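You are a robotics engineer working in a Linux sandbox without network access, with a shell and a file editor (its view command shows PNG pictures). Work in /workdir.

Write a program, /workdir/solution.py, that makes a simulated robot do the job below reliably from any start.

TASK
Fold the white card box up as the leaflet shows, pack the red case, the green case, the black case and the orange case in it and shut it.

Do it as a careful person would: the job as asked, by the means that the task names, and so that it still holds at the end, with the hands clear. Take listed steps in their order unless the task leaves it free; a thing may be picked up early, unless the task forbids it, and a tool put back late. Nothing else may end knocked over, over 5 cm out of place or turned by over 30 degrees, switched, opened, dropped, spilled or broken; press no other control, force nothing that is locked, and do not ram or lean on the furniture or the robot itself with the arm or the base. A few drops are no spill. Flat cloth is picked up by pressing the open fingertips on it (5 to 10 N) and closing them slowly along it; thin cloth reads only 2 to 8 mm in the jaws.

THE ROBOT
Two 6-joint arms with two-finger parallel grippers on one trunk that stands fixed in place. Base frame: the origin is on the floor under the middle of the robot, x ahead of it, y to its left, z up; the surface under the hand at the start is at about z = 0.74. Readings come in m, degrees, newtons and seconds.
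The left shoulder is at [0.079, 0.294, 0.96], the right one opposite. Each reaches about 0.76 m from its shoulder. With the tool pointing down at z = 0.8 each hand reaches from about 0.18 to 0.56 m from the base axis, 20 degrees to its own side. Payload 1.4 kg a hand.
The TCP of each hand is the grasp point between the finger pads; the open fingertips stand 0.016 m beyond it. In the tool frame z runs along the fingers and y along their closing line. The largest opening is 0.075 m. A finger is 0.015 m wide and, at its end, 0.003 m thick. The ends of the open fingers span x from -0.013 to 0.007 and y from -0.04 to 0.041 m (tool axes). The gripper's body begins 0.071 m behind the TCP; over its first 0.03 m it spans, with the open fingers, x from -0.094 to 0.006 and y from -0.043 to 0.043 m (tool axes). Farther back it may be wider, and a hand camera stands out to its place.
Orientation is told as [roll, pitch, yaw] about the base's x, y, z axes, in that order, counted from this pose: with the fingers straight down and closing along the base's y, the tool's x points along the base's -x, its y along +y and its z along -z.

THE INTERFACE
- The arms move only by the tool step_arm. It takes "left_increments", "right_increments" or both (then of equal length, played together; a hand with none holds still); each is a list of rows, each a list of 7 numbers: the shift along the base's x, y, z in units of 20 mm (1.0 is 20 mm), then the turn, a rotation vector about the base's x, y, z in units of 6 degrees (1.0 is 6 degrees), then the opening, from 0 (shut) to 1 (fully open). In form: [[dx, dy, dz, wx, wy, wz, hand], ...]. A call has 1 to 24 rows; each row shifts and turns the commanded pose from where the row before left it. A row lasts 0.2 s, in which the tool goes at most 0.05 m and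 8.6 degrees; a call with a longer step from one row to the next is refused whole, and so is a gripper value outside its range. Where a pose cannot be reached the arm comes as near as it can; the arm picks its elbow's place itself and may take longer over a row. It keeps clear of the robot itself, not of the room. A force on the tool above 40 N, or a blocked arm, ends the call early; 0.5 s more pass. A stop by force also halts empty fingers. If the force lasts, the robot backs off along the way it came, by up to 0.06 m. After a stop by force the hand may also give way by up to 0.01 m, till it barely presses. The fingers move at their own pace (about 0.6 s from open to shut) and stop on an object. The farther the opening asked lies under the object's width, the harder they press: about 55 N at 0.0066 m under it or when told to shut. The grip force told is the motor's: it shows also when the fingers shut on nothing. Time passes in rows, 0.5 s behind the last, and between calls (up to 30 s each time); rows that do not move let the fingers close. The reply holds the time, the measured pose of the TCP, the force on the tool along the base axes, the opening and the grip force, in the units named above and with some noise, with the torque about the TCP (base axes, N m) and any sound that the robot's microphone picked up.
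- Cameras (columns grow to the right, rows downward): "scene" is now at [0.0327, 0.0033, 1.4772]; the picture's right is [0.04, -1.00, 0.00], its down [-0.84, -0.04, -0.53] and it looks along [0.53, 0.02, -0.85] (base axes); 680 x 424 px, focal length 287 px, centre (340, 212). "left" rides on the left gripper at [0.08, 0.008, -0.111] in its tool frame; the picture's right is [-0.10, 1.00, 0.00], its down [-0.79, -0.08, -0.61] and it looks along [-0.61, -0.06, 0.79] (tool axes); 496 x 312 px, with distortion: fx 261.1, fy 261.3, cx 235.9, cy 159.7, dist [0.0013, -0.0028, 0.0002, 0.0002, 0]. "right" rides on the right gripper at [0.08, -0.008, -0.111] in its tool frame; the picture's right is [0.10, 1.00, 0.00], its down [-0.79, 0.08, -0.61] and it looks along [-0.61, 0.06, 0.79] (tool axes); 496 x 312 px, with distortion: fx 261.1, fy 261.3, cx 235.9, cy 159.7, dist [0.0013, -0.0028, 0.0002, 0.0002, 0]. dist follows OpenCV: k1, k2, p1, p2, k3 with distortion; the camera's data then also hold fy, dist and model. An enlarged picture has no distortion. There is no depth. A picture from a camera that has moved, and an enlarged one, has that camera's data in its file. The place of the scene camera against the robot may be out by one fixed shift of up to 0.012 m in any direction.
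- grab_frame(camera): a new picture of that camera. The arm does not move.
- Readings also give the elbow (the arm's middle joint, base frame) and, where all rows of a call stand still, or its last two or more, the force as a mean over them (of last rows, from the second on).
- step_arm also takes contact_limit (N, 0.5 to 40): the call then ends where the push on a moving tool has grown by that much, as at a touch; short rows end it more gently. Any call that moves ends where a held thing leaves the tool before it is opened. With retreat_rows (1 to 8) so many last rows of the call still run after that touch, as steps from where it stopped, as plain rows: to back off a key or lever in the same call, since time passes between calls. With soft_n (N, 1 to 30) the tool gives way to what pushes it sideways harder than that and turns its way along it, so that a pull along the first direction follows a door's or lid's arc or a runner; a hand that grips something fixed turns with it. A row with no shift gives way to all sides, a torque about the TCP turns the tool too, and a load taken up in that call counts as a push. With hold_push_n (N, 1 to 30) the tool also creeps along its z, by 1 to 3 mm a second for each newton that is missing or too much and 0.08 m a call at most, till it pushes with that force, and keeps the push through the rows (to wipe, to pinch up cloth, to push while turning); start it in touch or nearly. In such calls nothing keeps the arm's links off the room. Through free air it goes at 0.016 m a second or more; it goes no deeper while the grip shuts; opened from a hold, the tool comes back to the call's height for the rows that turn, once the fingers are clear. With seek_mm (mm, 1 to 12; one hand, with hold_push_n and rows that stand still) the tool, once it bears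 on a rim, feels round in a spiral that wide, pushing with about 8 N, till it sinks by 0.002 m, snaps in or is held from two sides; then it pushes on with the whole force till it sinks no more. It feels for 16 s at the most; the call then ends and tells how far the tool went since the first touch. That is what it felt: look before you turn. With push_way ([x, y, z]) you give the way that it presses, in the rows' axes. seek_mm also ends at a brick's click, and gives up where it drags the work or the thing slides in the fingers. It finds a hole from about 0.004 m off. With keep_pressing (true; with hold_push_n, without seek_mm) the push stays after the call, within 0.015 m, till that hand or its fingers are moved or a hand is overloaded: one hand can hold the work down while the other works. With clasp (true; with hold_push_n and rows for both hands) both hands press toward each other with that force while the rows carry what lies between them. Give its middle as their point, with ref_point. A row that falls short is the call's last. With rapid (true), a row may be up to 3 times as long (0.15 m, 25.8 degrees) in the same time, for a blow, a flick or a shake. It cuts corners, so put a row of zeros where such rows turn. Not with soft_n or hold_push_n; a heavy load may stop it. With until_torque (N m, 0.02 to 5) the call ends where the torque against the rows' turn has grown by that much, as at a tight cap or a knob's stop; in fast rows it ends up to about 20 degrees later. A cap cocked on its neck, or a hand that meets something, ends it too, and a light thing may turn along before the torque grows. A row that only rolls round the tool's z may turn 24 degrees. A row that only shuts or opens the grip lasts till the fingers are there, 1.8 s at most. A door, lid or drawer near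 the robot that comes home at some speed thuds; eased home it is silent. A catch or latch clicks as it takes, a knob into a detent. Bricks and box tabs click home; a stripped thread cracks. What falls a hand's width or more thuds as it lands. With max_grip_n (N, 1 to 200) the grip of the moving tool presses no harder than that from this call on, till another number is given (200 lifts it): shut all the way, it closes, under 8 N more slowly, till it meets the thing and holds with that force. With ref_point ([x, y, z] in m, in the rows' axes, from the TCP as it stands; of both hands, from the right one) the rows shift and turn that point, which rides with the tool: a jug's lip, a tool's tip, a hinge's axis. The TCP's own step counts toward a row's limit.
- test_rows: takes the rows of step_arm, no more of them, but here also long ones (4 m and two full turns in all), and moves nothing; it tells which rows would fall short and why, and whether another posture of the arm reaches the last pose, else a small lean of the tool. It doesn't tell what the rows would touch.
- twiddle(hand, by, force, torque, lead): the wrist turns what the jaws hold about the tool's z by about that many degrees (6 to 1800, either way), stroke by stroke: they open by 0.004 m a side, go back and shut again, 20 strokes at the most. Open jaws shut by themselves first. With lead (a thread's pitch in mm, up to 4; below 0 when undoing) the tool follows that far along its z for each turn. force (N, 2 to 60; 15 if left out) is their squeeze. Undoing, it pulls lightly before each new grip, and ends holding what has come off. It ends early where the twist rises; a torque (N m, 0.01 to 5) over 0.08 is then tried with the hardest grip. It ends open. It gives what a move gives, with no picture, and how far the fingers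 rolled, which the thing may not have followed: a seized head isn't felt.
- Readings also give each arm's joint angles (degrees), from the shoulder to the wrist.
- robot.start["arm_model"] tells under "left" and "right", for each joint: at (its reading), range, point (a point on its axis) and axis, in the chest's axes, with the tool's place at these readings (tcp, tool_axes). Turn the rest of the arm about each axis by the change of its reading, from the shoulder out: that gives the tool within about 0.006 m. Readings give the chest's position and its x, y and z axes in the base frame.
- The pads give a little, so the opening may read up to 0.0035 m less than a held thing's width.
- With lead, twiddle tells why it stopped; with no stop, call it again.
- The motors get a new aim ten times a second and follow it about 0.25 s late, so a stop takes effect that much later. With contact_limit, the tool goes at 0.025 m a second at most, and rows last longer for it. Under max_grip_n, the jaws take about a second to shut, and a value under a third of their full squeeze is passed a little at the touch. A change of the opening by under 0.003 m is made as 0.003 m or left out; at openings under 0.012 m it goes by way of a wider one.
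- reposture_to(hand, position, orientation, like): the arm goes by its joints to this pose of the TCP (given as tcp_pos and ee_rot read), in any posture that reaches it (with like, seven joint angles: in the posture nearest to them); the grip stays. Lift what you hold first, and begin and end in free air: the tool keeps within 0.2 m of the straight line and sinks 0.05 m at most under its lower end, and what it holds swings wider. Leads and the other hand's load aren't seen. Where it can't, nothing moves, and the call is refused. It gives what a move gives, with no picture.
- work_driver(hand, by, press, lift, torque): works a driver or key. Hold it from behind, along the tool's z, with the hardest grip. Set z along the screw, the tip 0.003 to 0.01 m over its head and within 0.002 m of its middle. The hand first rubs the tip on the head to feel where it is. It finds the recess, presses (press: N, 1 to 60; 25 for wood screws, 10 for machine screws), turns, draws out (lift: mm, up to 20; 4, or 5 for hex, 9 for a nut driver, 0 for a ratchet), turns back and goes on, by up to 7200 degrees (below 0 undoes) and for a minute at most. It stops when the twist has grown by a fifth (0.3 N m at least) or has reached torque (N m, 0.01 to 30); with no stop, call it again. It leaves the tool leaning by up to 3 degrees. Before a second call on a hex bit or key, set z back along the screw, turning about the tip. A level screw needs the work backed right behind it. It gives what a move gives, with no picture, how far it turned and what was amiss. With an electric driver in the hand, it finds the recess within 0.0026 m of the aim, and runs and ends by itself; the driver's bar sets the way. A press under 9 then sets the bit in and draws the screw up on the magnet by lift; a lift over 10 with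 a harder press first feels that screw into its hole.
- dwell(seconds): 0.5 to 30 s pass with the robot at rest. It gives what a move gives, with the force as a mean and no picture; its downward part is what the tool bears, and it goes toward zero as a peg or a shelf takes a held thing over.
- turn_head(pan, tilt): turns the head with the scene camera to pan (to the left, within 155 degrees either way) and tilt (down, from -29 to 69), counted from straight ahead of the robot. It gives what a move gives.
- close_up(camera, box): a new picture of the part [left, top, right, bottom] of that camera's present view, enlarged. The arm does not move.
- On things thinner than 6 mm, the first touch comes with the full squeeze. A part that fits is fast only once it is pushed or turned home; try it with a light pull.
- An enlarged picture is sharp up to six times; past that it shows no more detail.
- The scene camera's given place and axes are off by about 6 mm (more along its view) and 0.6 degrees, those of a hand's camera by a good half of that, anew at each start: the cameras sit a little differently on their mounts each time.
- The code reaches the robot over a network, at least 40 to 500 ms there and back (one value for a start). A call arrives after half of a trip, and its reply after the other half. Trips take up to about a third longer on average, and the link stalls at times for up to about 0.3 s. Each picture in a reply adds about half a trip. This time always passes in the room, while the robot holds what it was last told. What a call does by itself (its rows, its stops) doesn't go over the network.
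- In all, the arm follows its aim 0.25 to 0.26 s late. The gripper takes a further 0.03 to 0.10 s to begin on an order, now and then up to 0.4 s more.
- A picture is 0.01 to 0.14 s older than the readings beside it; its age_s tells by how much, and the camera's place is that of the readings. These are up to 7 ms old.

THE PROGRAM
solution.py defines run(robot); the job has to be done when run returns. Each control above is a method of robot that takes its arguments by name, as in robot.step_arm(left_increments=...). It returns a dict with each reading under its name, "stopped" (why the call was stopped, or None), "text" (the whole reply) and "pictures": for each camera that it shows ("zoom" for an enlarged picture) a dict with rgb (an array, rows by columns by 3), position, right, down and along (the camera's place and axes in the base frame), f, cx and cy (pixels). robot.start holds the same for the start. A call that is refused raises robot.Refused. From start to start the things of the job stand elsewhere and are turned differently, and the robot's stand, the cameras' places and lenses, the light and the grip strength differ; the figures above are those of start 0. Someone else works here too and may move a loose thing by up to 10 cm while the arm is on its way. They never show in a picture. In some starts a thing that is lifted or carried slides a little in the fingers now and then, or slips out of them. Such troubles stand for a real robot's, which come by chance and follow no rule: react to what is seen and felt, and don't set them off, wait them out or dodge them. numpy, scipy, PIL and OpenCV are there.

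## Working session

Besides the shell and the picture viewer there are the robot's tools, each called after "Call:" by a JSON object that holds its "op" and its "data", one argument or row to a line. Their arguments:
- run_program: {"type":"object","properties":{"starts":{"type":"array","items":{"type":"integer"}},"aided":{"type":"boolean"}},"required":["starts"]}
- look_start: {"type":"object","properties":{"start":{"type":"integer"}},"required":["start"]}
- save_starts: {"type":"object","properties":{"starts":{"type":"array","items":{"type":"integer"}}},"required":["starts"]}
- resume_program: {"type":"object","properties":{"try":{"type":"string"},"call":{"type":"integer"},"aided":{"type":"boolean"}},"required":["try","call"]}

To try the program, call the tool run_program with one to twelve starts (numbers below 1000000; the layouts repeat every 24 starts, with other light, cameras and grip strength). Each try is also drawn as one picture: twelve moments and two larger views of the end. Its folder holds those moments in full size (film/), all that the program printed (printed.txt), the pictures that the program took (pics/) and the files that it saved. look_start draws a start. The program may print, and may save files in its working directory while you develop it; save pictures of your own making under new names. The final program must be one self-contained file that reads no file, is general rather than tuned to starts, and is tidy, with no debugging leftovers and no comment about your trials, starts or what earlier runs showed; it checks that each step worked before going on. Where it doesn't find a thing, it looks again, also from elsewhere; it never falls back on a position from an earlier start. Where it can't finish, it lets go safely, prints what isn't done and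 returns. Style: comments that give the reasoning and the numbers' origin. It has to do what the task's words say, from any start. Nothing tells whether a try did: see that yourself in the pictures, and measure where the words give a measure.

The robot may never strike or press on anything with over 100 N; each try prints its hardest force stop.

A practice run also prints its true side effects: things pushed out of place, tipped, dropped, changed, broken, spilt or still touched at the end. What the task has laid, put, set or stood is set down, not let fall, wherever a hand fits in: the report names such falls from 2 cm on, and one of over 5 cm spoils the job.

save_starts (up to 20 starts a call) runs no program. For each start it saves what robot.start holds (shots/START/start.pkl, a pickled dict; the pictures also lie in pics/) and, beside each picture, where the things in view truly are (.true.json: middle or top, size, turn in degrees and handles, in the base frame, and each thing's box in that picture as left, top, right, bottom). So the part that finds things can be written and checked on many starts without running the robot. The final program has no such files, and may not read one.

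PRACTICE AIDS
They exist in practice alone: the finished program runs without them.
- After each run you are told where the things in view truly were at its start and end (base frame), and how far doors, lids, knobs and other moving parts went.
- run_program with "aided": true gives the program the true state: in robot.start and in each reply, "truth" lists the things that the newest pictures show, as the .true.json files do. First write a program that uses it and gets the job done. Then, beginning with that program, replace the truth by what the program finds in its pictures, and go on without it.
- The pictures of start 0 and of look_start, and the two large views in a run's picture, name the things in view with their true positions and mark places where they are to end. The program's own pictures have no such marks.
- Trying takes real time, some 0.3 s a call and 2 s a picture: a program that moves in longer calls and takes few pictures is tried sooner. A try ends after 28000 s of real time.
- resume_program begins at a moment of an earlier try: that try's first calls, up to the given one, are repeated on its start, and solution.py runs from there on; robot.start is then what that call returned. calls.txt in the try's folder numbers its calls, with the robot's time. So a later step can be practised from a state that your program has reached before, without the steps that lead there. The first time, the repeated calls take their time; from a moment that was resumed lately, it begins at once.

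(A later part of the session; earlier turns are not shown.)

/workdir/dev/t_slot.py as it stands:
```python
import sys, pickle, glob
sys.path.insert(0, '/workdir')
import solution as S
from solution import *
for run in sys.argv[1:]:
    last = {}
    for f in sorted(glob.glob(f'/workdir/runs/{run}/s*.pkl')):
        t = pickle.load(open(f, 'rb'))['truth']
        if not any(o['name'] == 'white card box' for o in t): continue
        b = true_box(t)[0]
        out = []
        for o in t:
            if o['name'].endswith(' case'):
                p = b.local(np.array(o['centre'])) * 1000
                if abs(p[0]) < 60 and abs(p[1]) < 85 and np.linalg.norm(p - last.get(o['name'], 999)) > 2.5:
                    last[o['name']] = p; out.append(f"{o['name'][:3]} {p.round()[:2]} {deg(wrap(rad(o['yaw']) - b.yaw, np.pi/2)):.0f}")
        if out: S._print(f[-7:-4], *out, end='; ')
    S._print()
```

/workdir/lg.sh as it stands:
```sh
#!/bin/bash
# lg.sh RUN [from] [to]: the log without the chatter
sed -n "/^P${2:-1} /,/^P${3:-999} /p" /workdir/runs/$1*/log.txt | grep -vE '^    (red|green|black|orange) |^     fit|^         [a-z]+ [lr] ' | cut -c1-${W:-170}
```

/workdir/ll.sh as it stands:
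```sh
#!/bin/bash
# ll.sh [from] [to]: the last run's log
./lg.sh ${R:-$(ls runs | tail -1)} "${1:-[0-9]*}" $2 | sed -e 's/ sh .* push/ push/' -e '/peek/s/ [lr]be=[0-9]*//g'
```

Call:
{"op": "resume_program", "data": {
  "try": "093_start2",
  "call": 715,
  "aided": true
}}

```text
start 2: the program ran to its end; ended at 1232 s after 64 calls; force stops 0; side effects: none; picture: runs/098_start2/film.png
truly, at the start (base frame, m): white card box middle [0.483, -0.074, 0.741], turned 39.0 degrees; red case middle [0.587, 0.096, 0.749], turned -85.0 degrees; white card box inside top [0.482, -0.073, 0.743], turned 39.0 degrees; green case middle [0.735, 0.075, 0.749], turned 168.0 degrees; black case middle [0.44, -0.269, 0.749], turned 146.0 degrees; orange case middle [0.333, -0.302, 0.749], turned -1.0 degrees; white card box left front ear middle [0.453, -0.208, 0.741], turned to -0.0 degrees (shut 90.0, open 0.0); slim brass core middle [0.39, -0.38, 0.751], turned -90.0 degrees; white card box left side middle [0.399, -0.142, 0.741], turned to 0.0 degrees (shut 90.0, open 0.0); stout brass core middle [0.39, -0.44, 0.751], turned -90.0 degrees; yellow mould half middle [0.48, -0.41, 0.748], turned -90.0 degrees; white card box left back ear middle [0.347, -0.077, 0.741], turned to 0.0 degrees (shut 90.0, open 0.0); white card box front wall middle [0.535, -0.139, 0.741], turned to -0.0 degrees (shut 90.0, open 0.0); white card box wall top middle [0.551, -0.158, 0.741], turned to -0.0 degrees (shut 90.0, open 0.0); white card box inner wall middle [0.566, -0.177, 0.741], turned to 0.0 degrees (shut 90.0, open 0.0); bush block middle [0.57, -0.41, 0.75], turned -90.0 degrees
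truly, at the end (base frame, m): white card box middle [0.44, 0.051, 0.742], turned 1.0 degrees; red case middle [0.472, 0.073, 0.752], turned -180.0 degrees; white card box inside top [0.44, 0.053, 0.743], turned 1.0 degrees; green case middle [0.641, -0.161, 0.749], turned -142.0 degrees; black case middle [0.44, -0.269, 0.749], turned 146.0 degrees; orange case middle [0.333, -0.302, 0.749], turned -1.0 degrees; slim brass core middle [0.39, -0.38, 0.751], turned -90.0 degrees; stout brass core middle [0.39, -0.44, 0.751], turned -90.0 degrees; white card box left lid wing middle [0.356, 0.214, 0.757], turned to 91.4 degrees (shut 90.0, open 0.0); pressure plate middle [0.375, -0.55, 0.744], turned -90.0 degrees; white card box lid flap middle [0.437, 0.281, 0.754], turned to 46.0 degrees (shut 90.0, open 0.0); yellow mould half middle [0.48, -0.41, 0.748], turned -90.0 degrees; white card box lid middle [0.438, 0.212, 0.742], turned to 0.1 degrees (shut 90.0, open 0.0); mould clamp middle [0.51, -0.55, 0.776], turned -90.0 degrees; brass sprue bush middle [0.57, -0.41, 0.762], turned -90.0 degrees; thumb nut middle [0.39, -0.665, 0.747], turned -90.0 degrees
truly, parts that move: white card box left front ear turns from 90 (shut) to 0 (open) degrees: -0 at the start, -0 to -0 on the way, -0 at the end; white card box left side turns from 90 (shut) to 0 (open) degrees: 0 at the start, 0 to 0 on the way, 0 at the end; white card box left back ear turns from 90 (shut) to 0 (open) degrees: 0 at the start, 0 to 88.5 on the way, 88.5 at the end; white card box front wall turns from 90 (shut) to 0 (open) degrees: -0 at the start, -0 to 89.4 on the way, 89.4 at the end; white card box wall top turns from 90 (shut) to 0 (open) degrees: -0 at the start, -0 to 79.5 on the way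, 79.5 at the end; white card box inner wall turns from 90 (shut) to 0 (open) degrees: 0 at the start, 0 to 99.4 on the way, 99.4 at the end; white card box left lid wing turns from 90 (shut) to 0 (open) degrees: 91.4 at the start, 91.4 to 91.4 on the way, 91.4 at the end; white card box lid flap turns from 90 (shut) to 0 (open) degrees: 46 at the start, 46 to 46 on the way, 46 at the end
```

```bash
cd /workdir && ./ll.sh | grep -v "fw r\|^ s" | cut -c1-150 | sed 's/(.*)//' | tr -s ' ' | paste -sd';' | sed 's/;P/\nP/g'; python3 dev/t_slot.py 098_start2
```

```text
P22 call 717 t 0 cpu 1: ['green'] 0; draw left [0.76 0.1 0.75] [ 0.75 -0.25 -0.62] [-0.02 0.92 -0.39] [20.92 20.75 14.36] [ 1.92 5.35 -0.97];[-2.24 5.68 -5.32]; fit green 0.06
P23 call 730 t 1128 cpu 3: ['green'] 1; draw left [0.74 0.04 0.75] [ 0.73 -0.31 -0.62] [ 0.06 0.92 -0.39] [26.05 22.72 14.36] [6.82 6.03 4.34];[-4.38 5.94 -7.98]; fit green 0.09
P24 call 743 t 1157 cpu 4: ['green'] 2; draw right [0.72 0.01 0.75] [ 0.73 0.31 -0.62] [-0.62 0.68 -0.39] [ 2.03 28.15 14.36] [-1.23 -0.53 -1.75];[-2.52 3.37 1.05]; fit green 0.09
P25 call 756 t 1187 cpu 6: ['green'] 3; draw right [ 0.75 -0.07 0.75] [ 0.75 0.23 -0.62] [-0.55 0.74 -0.39] [22.99 20.96 14.36] [-2.05 3.82 0.08];[3.58 5.49 7.7 ]; fit green 0.1
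P26 call 768 t 1210 cpu 8: ['green'] 4; draw right [ 0.73 -0.14 0.75] [ 0.69 0.17 -0.71] [-0.55 0.76 -0.35] [35.73 3.4 14.12] [ 0.22 1.87 -1.52];[0.73 4.94 2.49]; fit green 0.1
P27 call 779 t 1231 cpu 9: ['green'] 5
s23 red [ 21. -32.] -1; 
```

```bash
cd /workdir && ls && wc -l src/*.py && cat mk.sh final.sh && cat src/m_carry.py
```

```text
__pycache__
dev
final.sh
hold
lg.sh
ll.sh
mk.sh
mont.py
old
pics
runs
shots
sm.sh
solution.py
src
src_ctx10
src_ctx7
start0
   127 src/a_kin.py
   225 src/b_move.py
   178 src/c_see.py
    71 src/d_model.py
   235 src/e_sight.py
   114 src/f_eyes.py
   243 src/g_plan.py
   164 src/h_fold.py
    64 src/i_ears.py
   147 src/k_wall.py
   153 src/l_lid.py
   213 src/m_carry.py
   254 src/n_job.py
     3 src/x0.py
     6 src/x1.py
    12 src/x2.py
    92 src/z_dev.py
  2301 total
#!/bin/bash
cd /workdir/src; cat [a-w]_*.py z_dev.py $1.py > ../solution.py; python3 -m py_compile ../solution.py
#!/bin/bash
# the finished program: no dev lines
cd /workdir/src; cat [a-w]_*.py | grep -v '#dev' > ../solution.py; cd ..; python3 -m py_compile solution.py; python3 -m pyflakes solution.py 2>/dev/null; grep -nE '\b(log|keep|report|trace|peek)\(' solution.py


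# ---------------------------------------------------------------- moving the box and the cases

# Places for the cases in the box frame: clear of the flap, which comes down behind the front wall.
SLOTS = list(product((0.029, -0.02), (0.03, -0.03)))


def riding(frame, grip, lift=0.0, gap=None):
    """The waypoint of a grip that is given in a frame."""
    return Way(frame(grip.p) + [0, 0, lift], frame.R @ grip.R, grip.gap if gap is None else gap, grip.push)


def footprint(angles):
    """Points on the edges of the box's panels and within them, in the box frame."""
    return np.vstack([folded(name, np.vstack([points, (points + points.mean(0)) / 2]), angles) for name, points in EDGES.items()])


def distances(places, points):
    """How far each place is from the nearest of the points, seen from above."""
    return KDTree(points[:, :2]).query(np.atleast_2d(places)[:, :2])[0] if len(points) else np.ones(len(np.atleast_2d(places)))


class Carrier(Closer):
    """Slides the box to where the hands can work on it, and carries the cases."""

    def clearance(self, place):
        """How far the box would be from other things and from the robot's plate, and its floor from tipping off the table."""
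        points = place(extent(self.angles))
        return min(self.around.clearance(points).min(), points[:, 0].min() - 0.15, place.x - self.around.front - 0.03)

    def box_grips(self):
        """Grips (cost, wall, waypoint in the box frame): 22 mm deep on a standing side, or else
        with the open fingertips pressed on the floor, where they hold better than the table does."""
        standing = [name for name in SIDES if self.angles[name] > 55]
        for name, upright, yaw, pitch in product(standing, (False, True), (0, 180), (0, 15, -15, -30)):
            s, lean = np.sign(PANELS[name][1][1]), 0 if upright else 90 - self.angles[name]
            point = (0, s * (0.0865 + 0.02 * np.sin(rad(lean))), 0.021)
            yield 1e-4 * abs(pitch) + 0.002 * upright, name, Way(point, rot_x(rad(-s * lean)) @ from_angles(0, pitch, yaw), 0.045)
        for yaw, pitch in product(range(0, 360, 45), (0, -20)) if not standing else ():
            yield 1e-4 * abs(pitch), "floor", tool_at(np.array([0, 0, CARD]), from_angles(0, pitch, yaw), 0.07, push=(0, 0, -12))

    def plan_carry(self, target):
        """Hand, grip and places on the way to target; only a part of the way, if no grip lasts for all of it."""
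        least, options = min(0.01, self.clearance(self.box) - 0.003), []
        grips = [(min(self.room(h, [riding(self.box, grip.moved(-back * grip.R[:, 2])) for back in (0, 0.03)], self.obstacles([wall])), 0.012), cost, h, grip)
                 for cost, wall, grip in self.box_grips() for h in HANDS]
        for lead in (1, 2, 0.5):
            path = [self.box.toward(target, t ** (1 / lead), t ** lead) for t in np.linspace(0, 1, 13)]
            if min(map(self.clearance, path)) > least:
                for margin, cost, hand, grip in grips:
                    count = 0
                    while count < len(path) and (left := min(margin, self.room(hand, [riding(path[count], grip)], self.around.points))) > 0:
                        margin, count = left, count + 1
                    options.append((count - 5.5 + margin - cost - 0.001 * (lead != 1), hand, grip, path[:count]))
        return best_of(options)

    def carry(self, hand, grip, path):
        self.fly({hand: riding(self.box, grip.moved(-0.03 * grip.R[:, 2]))})
        self.settle([hand])
        self.check_box()
        self.move({hand: riding(self.box, grip).moved(0, 0, 0)}, step=0.008)
        if grip.push.any():
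            self.move({hand: [riding(place, grip) for place in path]}, step=0.006, spin=2.0)
            self.let_go(hand)
        else:
            self.move({hand: Way(gap=0.0)}, rest=4, max_grip_n=20)
            if self.arm[hand].gap < 0.001:
                raise Trouble("the fingers missed the side wall")
            ways = [riding(place, grip, 0.004, 0.0) for place in path] + [riding(path[-1], grip, 0, 0.0)]
            self.move({hand: ways}, step=0.01, spin=3.0, carrying=True)
            self.move({hand: Way(gap=grip.gap)}, rest=2)
        self.note_box(path[-1])

    def note_box(self, place):
        """The box has a new place, and the packed cases have gone along with it."""
        for name in filter(self.packed, SHARES):
            case = self.cases[name]
            self.cases[name] = Case(*place(self.box.local(case.origin))[:2], case.yaw + place.yaw - self.box.yaw, CARD, case.standing)
        self.box = place

    def packed(self, name):
        """Is the case in the box, clear of the flap's way?"""
        if name not in self.cases:
            return False
        u, v, _ = self.box.local(self.cases[name].corners).T
        return u.min() > -0.047 and u.max() < 0.061 and abs(v).max() < 0.076

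    def unpacked(self):
        """The cases still to be packed, with any that lies so near to an earlier one that it may lean on it."""
        done = []
        for name in filter(self.packed, SHARES):
            if all(np.linalg.norm(self.cases[name].origin - self.cases[earlier].origin) > 0.041 for earlier in done):
                done.append(name)
        return [name for name in SHARES if name not in done]

    def case_points(self, leave):
        return np.vstack([NOTHING] + [case.rim() for name, case in self.cases.items() if name != leave])

    def plan_case(self, name, places, yaws):
        """Hand, grip and last waypoint that bring a case to one of the places (cost, point), turned to one of the yaws."""
        points, grips, options = np.vstack([self.obstacles(), self.case_points(name)]), [], []
        # The fingers turn a case square to themselves, so they may stand askew by 20 degrees.
        for hand, quarter, skew, pitch in product(HANDS, range(0, 360, 90), (0, 20, -20), (0, -15, -30, -42, 15)):
            grip = Way((0, 0, 0.007), from_angles(0, pitch, quarter + skew), 0.07 if skew else 0.06)
            way = riding(self.cases[name], grip)
            # The hand's camera may find the case some millimetres farther off.
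            margin = min(self.room(hand, [way, way.moved(0, 0, 0.02)], points), self.room(hand, [way.moved(0.01, -0.005 * SIDE[hand], 0.02)]), 0.01)
            if margin > 0:
                grips.append((margin - 1e-4 * abs(pitch) - 2e-4 * abs(skew), hand, pitch, grip))
        for hand, pitch in {grip[1:3] for grip in grips}:
            score, _, _, grip = max((g for g in grips if g[1:3] == (hand, pitch)), key=lambda g: g[0])
            for (cost, point), yaw in product(places, yaws):
                end = Way(point + grip.p, from_angles(0, pitch, yaw), 0.05)
                margin = min(self.room(hand, [end, end.moved(0, 0, 0.04)], points), 0.008)
                if margin > 0:
                    spin = np.linalg.norm(turn_vector(end.R @ riding(self.cases[name], grip).R.T))
                    options.append((1 + score + margin - cost - 0.001 * spin, hand, grip, end))
        return best_of(options)

    def watch(self, hand, name, case, within):
        """A fresh sight of a case that a hand is closing in on."""
        seen = fit_case(self.look(hand), name, case) or fit_case(self.look_at(case.corners, 8), name, case)
        log('   seen', name, seen and ((seen.origin - case.origin)[:2] * 1000).round(1))  #dev
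        if seen is None or abs(wrap(seen.yaw - case.yaw)) > 0.25 or np.linalg.norm(seen.origin - case.origin) > within:
            raise Moved(f"the {name} case has been moved")
        return seen

    def pick(self, name, hand, grip):
        """Close in on a case by sight and grip it."""
        case = self.cases.pop(name)
        self.fly({hand: self.drawn_in(hand, riding(case, grip, 0.06))})
        case = self.watch(hand, name, case, 0.015)
        self.move({hand: riding(case, grip, 0.02)})
        self.settle([hand])
        case = self.watch(hand, name, case, 0.008)
        self.move({hand: riding(case, grip)}, step=0.008)
        self.watch(hand, name, case, 0.008)
        self.move({hand: Way(gap=0.0)}, rest=4, max_grip_n=20)
        if not (CASE_HEIGHT if case.standing else CASE) - 0.006 < self.arm[hand].gap < CASE + 0.004:
            raise Trouble(f"the fingers missed the {name} case")
        return case

    def move_case(self, name, hand, grip, end):
        """Carry a case no higher than it takes to clear what lies on the way."""
        arm, standing = self.arm[hand], self.pick(name, hand, grip).standing
        start, points = arm.goal, np.vstack([self.obstacles(), self.case_points(name)])
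        ways = dense([Way(w.p, w.R, 0.0) for w in [start] + self.swing(hand, start, end)], 0.015)
        for way in ways:
            near = points[np.linalg.norm(points[:, :2] - way.p[:2], axis=1) < 0.055]
            way.p[2] = near[:, 2].max(initial=TABLE + 0.005) + 0.018
        self.move({hand: [self.drawn_in(hand, way) for way in ways]}, step=0.018, carrying=True)
        self.settle([hand])

        # The case may sit off the fingers' middle, or have slid there: the hand makes up for that.
        (x, y, z), yaw = arm.pose()[0] - grip.p, np.arctan2(end.R[1, 1], end.R[0, 1]) + np.pi / 2 * (arm.gap > 0.03)
        seen = fit_case(self.look(hand), name, Case(x, y, yaw, z - TABLE, standing))
        along = np.cross(end.R[:, 1], [0, 0, 1])
        off = np.clip((seen.origin - [x, y, z]) @ along, -0.015, 0.015) if seen else 0
        log('   in hand', seen and round(off * 1000, 1), seen and round((seen.origin - [x, y, z]) @ end.R[:, 1] * 1000, 1), 'pitch', round(deg(np.arcsin(end.R[2, 0]))), 'miss', (arm.miss() * 1000).round())  #dev
        self.move({hand: [arm.goal.moved(-off * along), Way(end.p - off * along), Way(push=(0, 0, -2))]}, step=0.006, carrying=True)
        log('   down miss', (arm.miss() * 1000).round())  #dev
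        self.move({hand: Way(gap=end.gap)}, rest=2)
        self.move({hand: arm.goal.moved(0, 0, 0.04)})
        self.cases[name] = Case(*end.p[:2], yaw, end.p[2] - grip.p[2] - TABLE, standing)

    def pack(self, name):
        others = np.array([case.origin for other_name, case in self.cases.items() if other_name != name]).reshape(-1, 3)
        points = [self.box(u, v, CARD) for u, v in SLOTS]
        free = [(0.01 * np.linalg.norm(p - self.cases[name].origin), p) for p in points if distances(p, others)[0] > 0.036]
        try:
            plan = self.plan_case(name, free, deg(self.box.yaw) + np.array([0, 180]))
        except Trouble:
            self.set_aside(name, NOTHING, NOTHING)
        else:
            self.move_case(name, *plan)

    def set_aside(self, name, busy, later):
        """Put a case down within easy reach, clear of the busy points and if possible of those needed later."""
        grid = np.array(list(product(np.arange(self.around.front + 0.04, 0.66, 0.015), np.arange(-0.45, 0.45, 0.015), [TABLE])))
        busy = np.vstack([busy, self.box(footprint(self.angles))])
        clear = np.min([self.around.clearance(grid), distances(grid, busy) - 0.015, distances(grid, self.case_points(name))], axis=0)
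        reach = np.hypot(grid[:, 0] - 0.06, abs(grid[:, 1]) - 0.3)
        cost = (0.05 * np.linalg.norm(grid - self.cases[name].origin, axis=1) + 0.4 * np.maximum(abs(reach - 0.36) - 0.1, 0)
                - 0.6 * np.minimum(clear, 0.06) - 0.5 * np.minimum(distances(grid, later), 0.065))
        order = [i for i in np.argsort(cost) if clear[i] > 0.04]
        for first in range(0, min(len(order), 240), 24):
            try:
                plan = self.plan_case(name, [(cost[i], grid[i]) for i in order[first:first + 24:3]], range(0, 360, 45))
            except Trouble:
                continue
            log('  aside', name, plan[0], plan[2].p)  #dev
            return self.move_case(name, *plan)
        self.draw_near(name)

    def draw_near(self, name):
        """A case that can't be gripped where it lies is raked nearer, with the shut fingers laid over its far edge."""
        case, options = self.cases.pop(name), []
        points = np.vstack([self.obstacles(), self.case_points(name)])
        taken = np.vstack([points, self.box(footprint(self.angles))])
        for hand, pitch, roll, veer, over in product(HANDS, (25, 45, 52, 58), (0, 60, -60, 90, -90, 105, -105), (0, 35, -35, 70, -70), (0.012, 0.006, -0.01)):
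            facing = rot_z(np.arctan2(case.y - 0.3 * SIDE[hand], case.x - 0.06))
            R, pull = facing @ from_angles(0, -pitch, 0) @ rot_z(rad(roll)), facing @ rot_z(rad(veer)) @ [-1, 0, 0]
            edge = case.corners[:4].mean(0) - pull * CASE / 2 / abs(pull @ case.R).max()
            way = tool_at(edge - over * pull - [0, 0, max(over, 0) / 2], R, push=(0, 0, -3))
            ways = [way.moved(0, 0, 0.03), way, Way(way.p + 0.07 * pull, R, 0.0, way.push + 1.5 * pull)]
            track = case.origin + np.outer([0.035, 0.07], pull)
            margin = min(self.room(hand, ways, points), distances(track, taken).min() - 0.03, self.on_table(track[1]) - 0.02, 0.01)
            options.append((margin * (1 + 40 * over - (pitch + abs(roll) / 3 + abs(veer)) / 400), hand, ways))
        hand, ways = self.reach(options)
        log('  draw', hand, ways[1].p, ways[1].R[:, 2], ways[1].R[:, 0], (ways[1].p - case.origin) * 1000, self.arm[hand].miss() * 1000); self.move({hand: ways[1]}, step=0.005); log(self.arm[hand].miss() * 1000); snap(self, hand)  #dev
        self.move({hand: ways[1:]}, step=0.004)
        self.move({hand: [Way(), self.drawn_in(hand, ways[2].toward(ways[0], 0.25).moved(0, 0, 0.015))]}, step=0.006)
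```

```bash
cd /workdir && cat src/n_job.py src/x1.py src/x0.py src/z_dev.py
```

```text
# ---------------------------------------------------------------- the job

# The leaflet's steps, each with the angle at which its panel must rest before the next one works.
FOLDS = {"left side": 62, "right side": 62, "left front ear": 66, "right front ear": 66, "left back ear": 85, "right back ear": 85,
         "wall top": 25, "front wall": 80, "right wing": 87, "left wing": 87, "flap": 33}
WALL = ("front wall", "wall top", "inner wall")
# Yaw, pitch, roll and height of the left hand for views of the blank: every wrist joint gets turned.
LOOKS = [(-30, -10, 0, .10), (0, -5, 22, .12), (20, -22, -10, .11), (-45, -25, -15, .13),
         (-85, -10, 0, .11), (-70, -5, 25, .13), (-40, 12, 0, .12)]


class Job(Carrier):
    """Look, do the first step that is still undone, and look again."""

    def __init__(self, robot):
        super().__init__(robot)
        self.tries = Counter()
        self.loose = set()      # panels that have been worked on and may stand at any angle
        self.last = None        # the step whose outcome has yet to be seen

    def views(self):
        """The head's view of the table; then, while something is missing, the hands' views from above it."""
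        yield self.overview
        yield self.look("scene")
        for hand in HANDS:
            self.fly({hand: Way((0.33, 0.2 * SIDE[hand], 0.95), from_angles(0, 10, 0), GAP)})
            view = self.look(hand)
            self.park()
            yield view

    def look_at_blank(self, hand):
        """Views of the flat blank from several poses of a hand, and of its fingertips."""
        s, middle, shots, tips = SIDE[hand], self.box(0.03, 0, 0), [], []
        for yaw, pitch, roll, height in LOOKS:
            R = from_angles(s * roll, pitch, s * yaw)
            sight = R @ self.mount[hand][1] @ unit([0, -0.2, 1])
            way = Way(middle + sight * (height + 0.12) / sight[2] - R @ self.mount[hand][0], R, GAP)
            shifts = [k * 0.02 * unit([*direction, 0]) for k in range(7) for direction in ((0.06, 0.3 * s) - way.p[:2], (1, 0))]
            way = next((w for w in map(way.moved, shifts) if self.room(hand, [w], self.obstacles()) > 0.012), None)
            paths = way and self.flight({hand: way}, tries=2)
            if paths:
                self.travel(paths)
                view = fit_camera(self.look(hand), self.box)
                if view:
                    shots.append((hand, self.arm[hand].q, view))
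                    found = self.see_fingertips(hand, view, self.box) if len(tips) < 3 else None
                    tips += [] if found is None else [found]
        self.park()
        return shots, tips

    def calibrate(self):
        """The blank's known outline serves as a target for all three cameras, and so for both arms."""
        self.park()
        self.robot.turn_head(pan=0, tilt=60)
        for _ in range(3):
            self.look("scene")
            self.see_box()
            self.around = Surroundings(self.overview, self.box, self.angles, [])
            outline = self.box(extent(self.angles))
            scene = self.look_at(outline, 10)
            (left, left_tips), (right, right_tips) = map(self.look_at_blank, HANDS)
            before, after = fit_camera(scene, self.box), fit_camera(self.look_at(outline, 10), self.box)
            if before and after and abs(after.pixel(outline) - before.pixel(outline)).max() < 2 and min(len(left), len(right)) >= 3:
                self.box = self.solve_calibration(left + right, {"left": left_tips, "right": right_tips}, scene, before, self.box)
                return
        raise Trouble("the hands get no steady view of the blank")

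    def guesses(self):
        """The angles as they were, and what the last step may have made of them."""
        changes = []
        if self.last in ("wall top", "front wall"):
            changes = [dict(zip(WALL, a)) for a in ((6, 0, 0), (25, 10, 3), (45, 5, 0), (25, 45, 5), (40, 55, 25), (54, 75, 45), (62, 55, 38), (75, 70, 25))]
            changes = [{**change, **dict.fromkeys(SIDES, min(76, *(self.angles[name] for name in SIDES)))} for change in changes] + [LOCKED]
        elif self.last == "lid":
            changes = [{"back wall": wall, "lid": lid, "flap": 85 if wall + lid > 150 else min(self.angles["flap"], 60)}
                       for wall, lid in ((0, 0), (25, 0), (46, 0), (46, 30), (50, 45), (70, 55), (85, 70), (88, 82), (88, 93))]
        elif self.last in PANELS:
            changes = [{self.last: angle} for angle in range(0, 111, 12)]
        return [self.angles] + [{**self.angles, **change} for change in changes]

    def see_box(self):
        guesses, box, views = self.guesses(), self.box, self.views()
        for attempt in range(5):
            if box is not None:
                sight = Sight(self.look_at(box(np.vstack([extent(guess) for guess in guesses])), 12))
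                box, angles = sight.fit(box, guesses, sorted(self.loose))
                showing, beyond = sight.misfit(box, angles)
                keep(self, sight.view, box, angles, showing, beyond)  #dev
                if showing < 1.0 and beyond < 4 and sight.view.inside(sight.view.pixel(box(extent(angles))), 0).all():
                    self.note_box(box)
                    self.angles, self.last = angles, None
                    return
            view = next(views, None)
            if view is None:
                break
            box = search_box(view, self.angles if box is None else angles)
        raise Trouble("the box is not to be seen")

    def see_case(self, name):
        known = self.cases.pop(name, None)
        for view in self.views():
            for point in search_case(view, name, self.around.front):
                on_card = distances(point, self.box(footprint(self.angles)))[0] < 0.02 and abs(self.box.local(point)[1]) < 0.08
                flat, standing = (Case(*point[:2], 0, CARD * on_card, way) for way in (False, True))
                off = np.linalg.norm((point - known.origin)[:2]) if known else np.inf
                close = off > 0.005 and self.look_at(flat.corners, 12)
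                seen = close and (fit_case(close, name, flat) or fit_case(close, name, standing))
                # A wall's shadow can spoil the outline; a patch of the right colour in the known place will do then.
                if seen or off < 0.011:
                    self.cases[name] = seen or known
                    return
        raise Trouble(f"the {name} case is not to be seen")

    def survey(self):
        self.park()
        self.look("scene")
        self.see_box()
        if self.angles["front wall"] > FOLDS["front wall"]:
            self.angles.update(LOCKED)
            self.loose -= LOCKED.keys()
        if self.tries["lid"] == 0:
            for name in SHARES:
                self.see_case(name)
        self.around = Surroundings(self.overview, self.box, self.angles, self.cases.values())

    def undone(self):
        """The steps that are left, in order. After two tries a panel may rest 8 degrees short."""
        if self.angles["back wall"] + self.angles["lid"] >= 175:
            return []
        folds = [name for name, angle in FOLDS.items() if self.angles[name] < angle - 8 * (self.tries[name] >= 2 and name not in WALL)]
        if "front wall" not in folds and not self.clicked and self.tries["tabs"] < 2:
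            folds.insert(0, "tabs")
        return folds * (self.tries["lid"] == 0) + self.unpacked() + ["lid"]

    def methods(self, step):
        """How a step is planned, and how it is done."""
        if step == "wall top":
            return lambda _: self.plan_fold("front wall"), self.kink
        if step == "front wall":
            return self.plan_roll, self.roll
        if step == "lid":
            return self.plan_lid, self.close_lid
        return (self.plan_ear, self.fold_ear) if "ear" in step else (self.plan_fold, self.fold)

    def stations(self):
        """Where the box is best worked on: lengthwise for sides and ears, then crosswise with its lid to the left."""
        lengthwise = Frame(0.41, 0, 0) if abs(self.box.yaw) < np.pi / 2 else Frame(0.43, 0, np.pi)
        return lengthwise, Frame(np.clip(self.around.front + 0.15, 0.36, 0.42), 0.02, np.pi / 2)

    def places(self, step):
        """Places for the box, the best first. Its present one wins if it is nearly as good."""
        lengthwise, crosswise = self.stations()
        if step in ("wall top", "front wall", "lid"):
            best = crosswise
        elif self.tries["wall top"] == 0 and max(self.angles[name] for name in SIDES) > 55:
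            best = lengthwise
        else:
            best = self.box
        grid = [Frame(f.x + dx, f.y + dy, f.yaw + rad(spin)) for f in (lengthwise, crosswise)
                for dx, dy, spin in product(np.arange(-0.06, 0.13, 0.02), np.arange(-0.09, 0.1, 0.03), (0, 12, -12, 25, -25))]
        places = [(best.distance(place), place) for place in grid if place.distance(self.box) > 0.015]
        for _, place in sorted(places + [(best.distance(self.box) - 0.035, self.box)], key=lambda option: option[0]):
            if place is self.box or self.clearance(place) > 0.02:
                yield place

    def plan_step(self, step):
        """The step, its plan, and how to bring the box to the place for it (None if it is there)."""
        here = self.box
        steps = [name for name in self.undone() if name in SIDES] if step in SIDES else [step]
        for place in list(self.places(step))[:200]:
            for step in steps:
                self.box, self.wary = place, 0.003 * (place is not here)
                try:
                    plan = self.methods(step)[0](step)
                    self.box, self.wary = here, 0.0
                    return step, plan, None if place is here else self.plan_carry(place)
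                except Trouble:
                    continue
                finally:
                    self.box, self.wary = here, 0.0
        raise Trouble(f"there is no place where the hands get at the {step}")

    def advance(self, step):
        """One action toward a step: clear a case away, slide the box, or do the step itself."""
        if step in SHARES or step == "tabs":
            self.tries[step] += 1
            return self.seat_tabs() if step == "tabs" else self.pack(step)
        if step == "lid" and self.angles["back wall"] + self.angles["lid"] > 158:
            self.tries[step] += 1
            self.last = step
            return self.press_lid()
        step, plan, carry = self.plan_step(step)
        low = [w.p + s * w.R[:, 1] * w.gap / 2 for w in plan.work for s in (-1, 0, 1)]
        low = np.array([p for p in low if p[2] < TABLE + 0.022]).reshape(-1, 3)
        swept = np.vstack([place(footprint(self.angles)) for place in (carry[2] if carry else [self.box])])
        for name, case in self.cases.items():
            in_the_way = distances(case.origin, low)[0] < 0.048 or distances(case.origin, swept)[0] < (0.04 if carry else 0.018)
            if in_the_way and not (self.packed(name) and self.angles["front wall"] == 90):
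                later = np.vstack([place(footprint({}) * 1.2) for place in self.stations()[bool(self.tries["wall top"]):]])
                return self.set_aside(name, np.vstack([low, swept]), later)
        if carry:
            log('  carry', carry[0], carry[2][-1], len(carry[2]))  #dev
            return self.carry(*carry)
        self.tries[step] += 1
        self.last = step
        self.loose |= set(WALL if step in WALL else ("back wall", "lid") if step == "lid" else [step])
        self.methods(step)[1](plan)

    def recover(self):
        """Stop pushing, set down what is held, open the fingers unless they are empty, and draw back."""
        for hand, arm in self.arm.items():
            if arm.goal.p[2] < TABLE + 0.17:
                holding = bool(arm.goal.gap == 0 and arm.gap > 0.014)
                here, opened = Way(*arm.pose(), arm.goal.gap), Way(gap=GAP * (arm.gap > 0.001))
                moves = [(here, {})] + [(Way([*here.p[:2], TABLE + 0.008]), {"contact_limit": 6})] * holding + [(opened, {"rest": 2})]
                for way, options in moves + [(None, {})]:
                    with suppress(Trouble):
                        self.move({hand: way or arm.goal.moved(-0.02 * arm.goal.R[:, 2] + [0, 0, 0.01])}, step=0.006, **options)

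    def work(self):
        """Step by step, till all is done. A clean run takes about 25 actions."""
        troubles = 0
        for _ in range(90):
            try:
                self.survey()
                steps = self.undone()
                report(self, steps)  #dev
                if not steps:
                    return
                if self.tries[steps[0]] >= 8:
                    break
                self.advance(steps[0])
            except Trouble as trouble:
                troubles += 1
                if troubles > 15:
                    raise
                print("Trying again:", trouble)
                self.recover()
        raise Trouble("more tries bring no progress")


def run(robot):
    job = Job(robot)
    try:
        job.calibrate()
        job.work()
        print("The box is folded, packed and shut.")
    except Trouble as trouble:
        print(f"Giving up: {trouble}. Not done: {', '.join(job.undone())}.")
        job.recover()
        with suppress(Trouble):
            job.park()
def run(robot):
    global PEEK, STOP
    STOP = lambda j, steps: steps[0] == 'lid' or j.tries[steps[0]] > 4
    j = restore(robot, '093_start2', 21)
    try: j.work()
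    except Stop: pass
PEEK = ('front wall', 'back wall')
def run(robot):
    _run(Tap(robot))

import pickle, glob, sys, time
from PIL import Image
np.set_printoptions(precision=2, suppress=True, linewidth=200)
PEEK = ()
class Tap:
    def __init__(s, robot, n=0):
        s._r = robot; s.n = n; s.start = robot.start; s.Refused = robot.Refused; s.truth = robot.start.get('truth'); s.t = 0
    def __getattr__(s, name):
        f = getattr(s._r, name)
        def g(**k):
            s.n += 1
            r = f(**k)
            if r.get('pictures'): s.truth = r.get('truth')
            s.t = r.get('time', s.t)
            for line in r.get('text', '').split('\n'):
                if 'heard' in line or 'click' in line: log('   <<', s.n, name, line[:100])
            return r
        return g
def checkpoint(j, name):
    d = {k: v for k, v in j.__dict__.items() if k not in ('robot', 'crease', 'reply')}
    pickle.dump((j.robot.n, plainify(d)), open(f'ck_{name}.pkl', 'wb'))
def plainify(o):
    if type(o).__name__ in ('Arm', 'Way', 'Frame', 'Case', 'View', 'Surroundings'): return {'__c': type(o).__name__, 'd': plainify({k: v for k, v in o.__dict__.items() if k != 'smooth'})}
    if type(o) is dict: return {k: plainify(v) for k, v in o.items()}
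    if isinstance(o, (list, tuple)): return type(o)(plainify(v) for v in o)
    return o
def revive(o):
    if type(o) is dict and '__c' in o:
        c = globals()[o['__c']]; x = c.__new__(c); x.__dict__.update(revive(o['d']))
        if o['__c'] == 'View': x.smooth = cv2.GaussianBlur(x.rgb.astype(np.float32), (0, 0), 0.7)
        if o['__c'] == 'Frame': x.__dict__.setdefault('base', 0.)
        return x
    if type(o) is dict: return {k: revive(v) for k, v in o.items()}
    if isinstance(o, (list, tuple)): return type(o)(revive(v) for v in o)
    return o
def restore(robot, run, name):
    n, d = pickle.load(open(glob.glob(f'/workdir/runs/{run}*/ck_{name}.pkl')[0], 'rb'))
    j = Job.__new__(Job); j.robot = Tap(robot, n); j.__dict__.update(revive(d)); j.__dict__.setdefault('clicked', j.angles['front wall'] == 90)
    j.cases = {k: c if isinstance(c, Case) else Case(c.x, c.y, c.yaw, c.base) for k, c in j.cases.items()}
    return j
def snap(j, what):
    j.q = getattr(j, 'q', 0) + 1
    Image.fromarray((j.look(what) if isinstance(what, str) else j.look_at(what, 20)).rgb).save(f'q{j.q:02d}.png')
TRUE = {n: 'white card box ' + n.replace('wing', 'lid wing').replace('flap', 'lid flap') for n in PANELS}
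def true_box(t):
    b = [o for o in t if o['name'] == 'white card box'][0]
    yaw = rad(b['yaw'] + 90); P = []; Q = []
    for n in ('left side', 'right side', 'front wall', 'back wall'):
        for o in t:
            if o['name'] == TRUE[n]: P.append(PANELS[n][1][:2]); Q.append(o['pivot'][:2])
    P = np.array(P + [[0, 0]]); Q = np.array(Q + [b['centre'][:2]])
    f = least_squares(lambda x: np.r_[(P @ rot_z(x[2])[:2, :2].T + x[:2] - Q).ravel(), (x[2] - yaw) * .06], [*b['centre'][:2], yaw]).x
    return Frame(*f), b['tilt']
def short(n): return ''.join(w[0] for w in n.split()) if ' ' in n else n
def true_angles(j): return {n: o['now'] for n in PANELS for o in j.robot.truth or [] if o['name'] == TRUE[n] and 'now' in o}
def log(*a):
    with open('log.txt', 'a') as f: print(*a, file=f)
def trace(j, c, level=1):
    if level == 2: c = j.crease
    a = j.arm[c.hand]
    log('    ' * level, short(c.name), c.hand[0], (np.array(c.finger(a)) * 1000).round(), 'miss', (a.miss() @ c.site.R * 1000).round(), 'sh', round(c.shift * 1000, 1), round(c.table * 1000, 1), 'push', (a.goal.push @ c.site.R)[::2].round(1), 'gap', round(a.gap * 1000, 1))
def peek(j, name):
    if PEEK is not True and not any(p in name for p in PEEK): return
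    j.k = getattr(j, 'k', 0) + 1
    v = j.look_at(j.box(PANELS[name][1] + np.array([[.07, .07, 0], [-.07, -.07, .05]])), 0); Image.fromarray(v.rgb).save(f'p{j.k:02d}.png')
    log('        peek', j.k, ' '.join(f"{short(n)}={a:.0f}" for n, a in true_angles(j).items() if abs(a) > .5))
Body.peek = peek; Body.trace = trace
def keep(j, v, box, angles, *misfit):
    j.s = getattr(j, 's', 0) + 1
    Image.fromarray(v.rgb).save(f's{j.s:02d}.png')
    pickle.dump(plainify(dict(view=v, box=box, angles=angles, truth=j.robot.truth, prior=(j.box, j.guesses(), sorted(j.loose)))), open(f's{j.s:02d}.pkl', 'wb'))
    t = true_angles(j); e = ''
    if any(o['name'] == 'white card box' for o in j.robot.truth or []):
        b = true_box(j.robot.truth)[0]; e = np.array([(box.x - b.x) * 1000, (box.y - b.y) * 1000, deg(wrap(box.yaw - b.yaw))]).round(1)
    log(f' s{j.s}', box, e, np.round(misfit, 2), ' '.join(f"{short(n)}={angles[n]:.0f}" + (f"/{t[n]:.0f}" if n in t and abs(t[n] - angles[n]) > 2.5 else '') for n in PANELS if angles[n] and n in j.loose or abs(t.get(n, 0) - angles[n]) > 4))
class Stop(Exception): pass
STOP = None
def report(j, steps):
    j.p = getattr(j, 'p', 0) + 1
    checkpoint(j, j.p)
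    log(f'P{j.p} call {j.robot.n} t {j.robot.t:.0f} cpu {time.process_time():.0f}:', steps[:1], j.tries[steps[0]] if steps else '')
    if STOP and STOP(j, steps): raise Stop()
_print = print
def print(*a, **k):
    _print(*a, **k)
    if 'file' not in k: log('!!', *a)
_run = run
def wall(j, tag=''):
    j.look_at(j.box(PANELS['wall top'][1] + np.array([[.05, .05, 0], [-.05, -.05, .05]])), 0)
    t = true_angles(j); a = [t.get(n, np.nan) for n in WALL]
    log('        wall', tag, a, 'edge', round(1000 * folded('inner wall', np.array([[-.1515, 0, 0]]), dict(zip(WALL, a)))[0, 2], 1))
```

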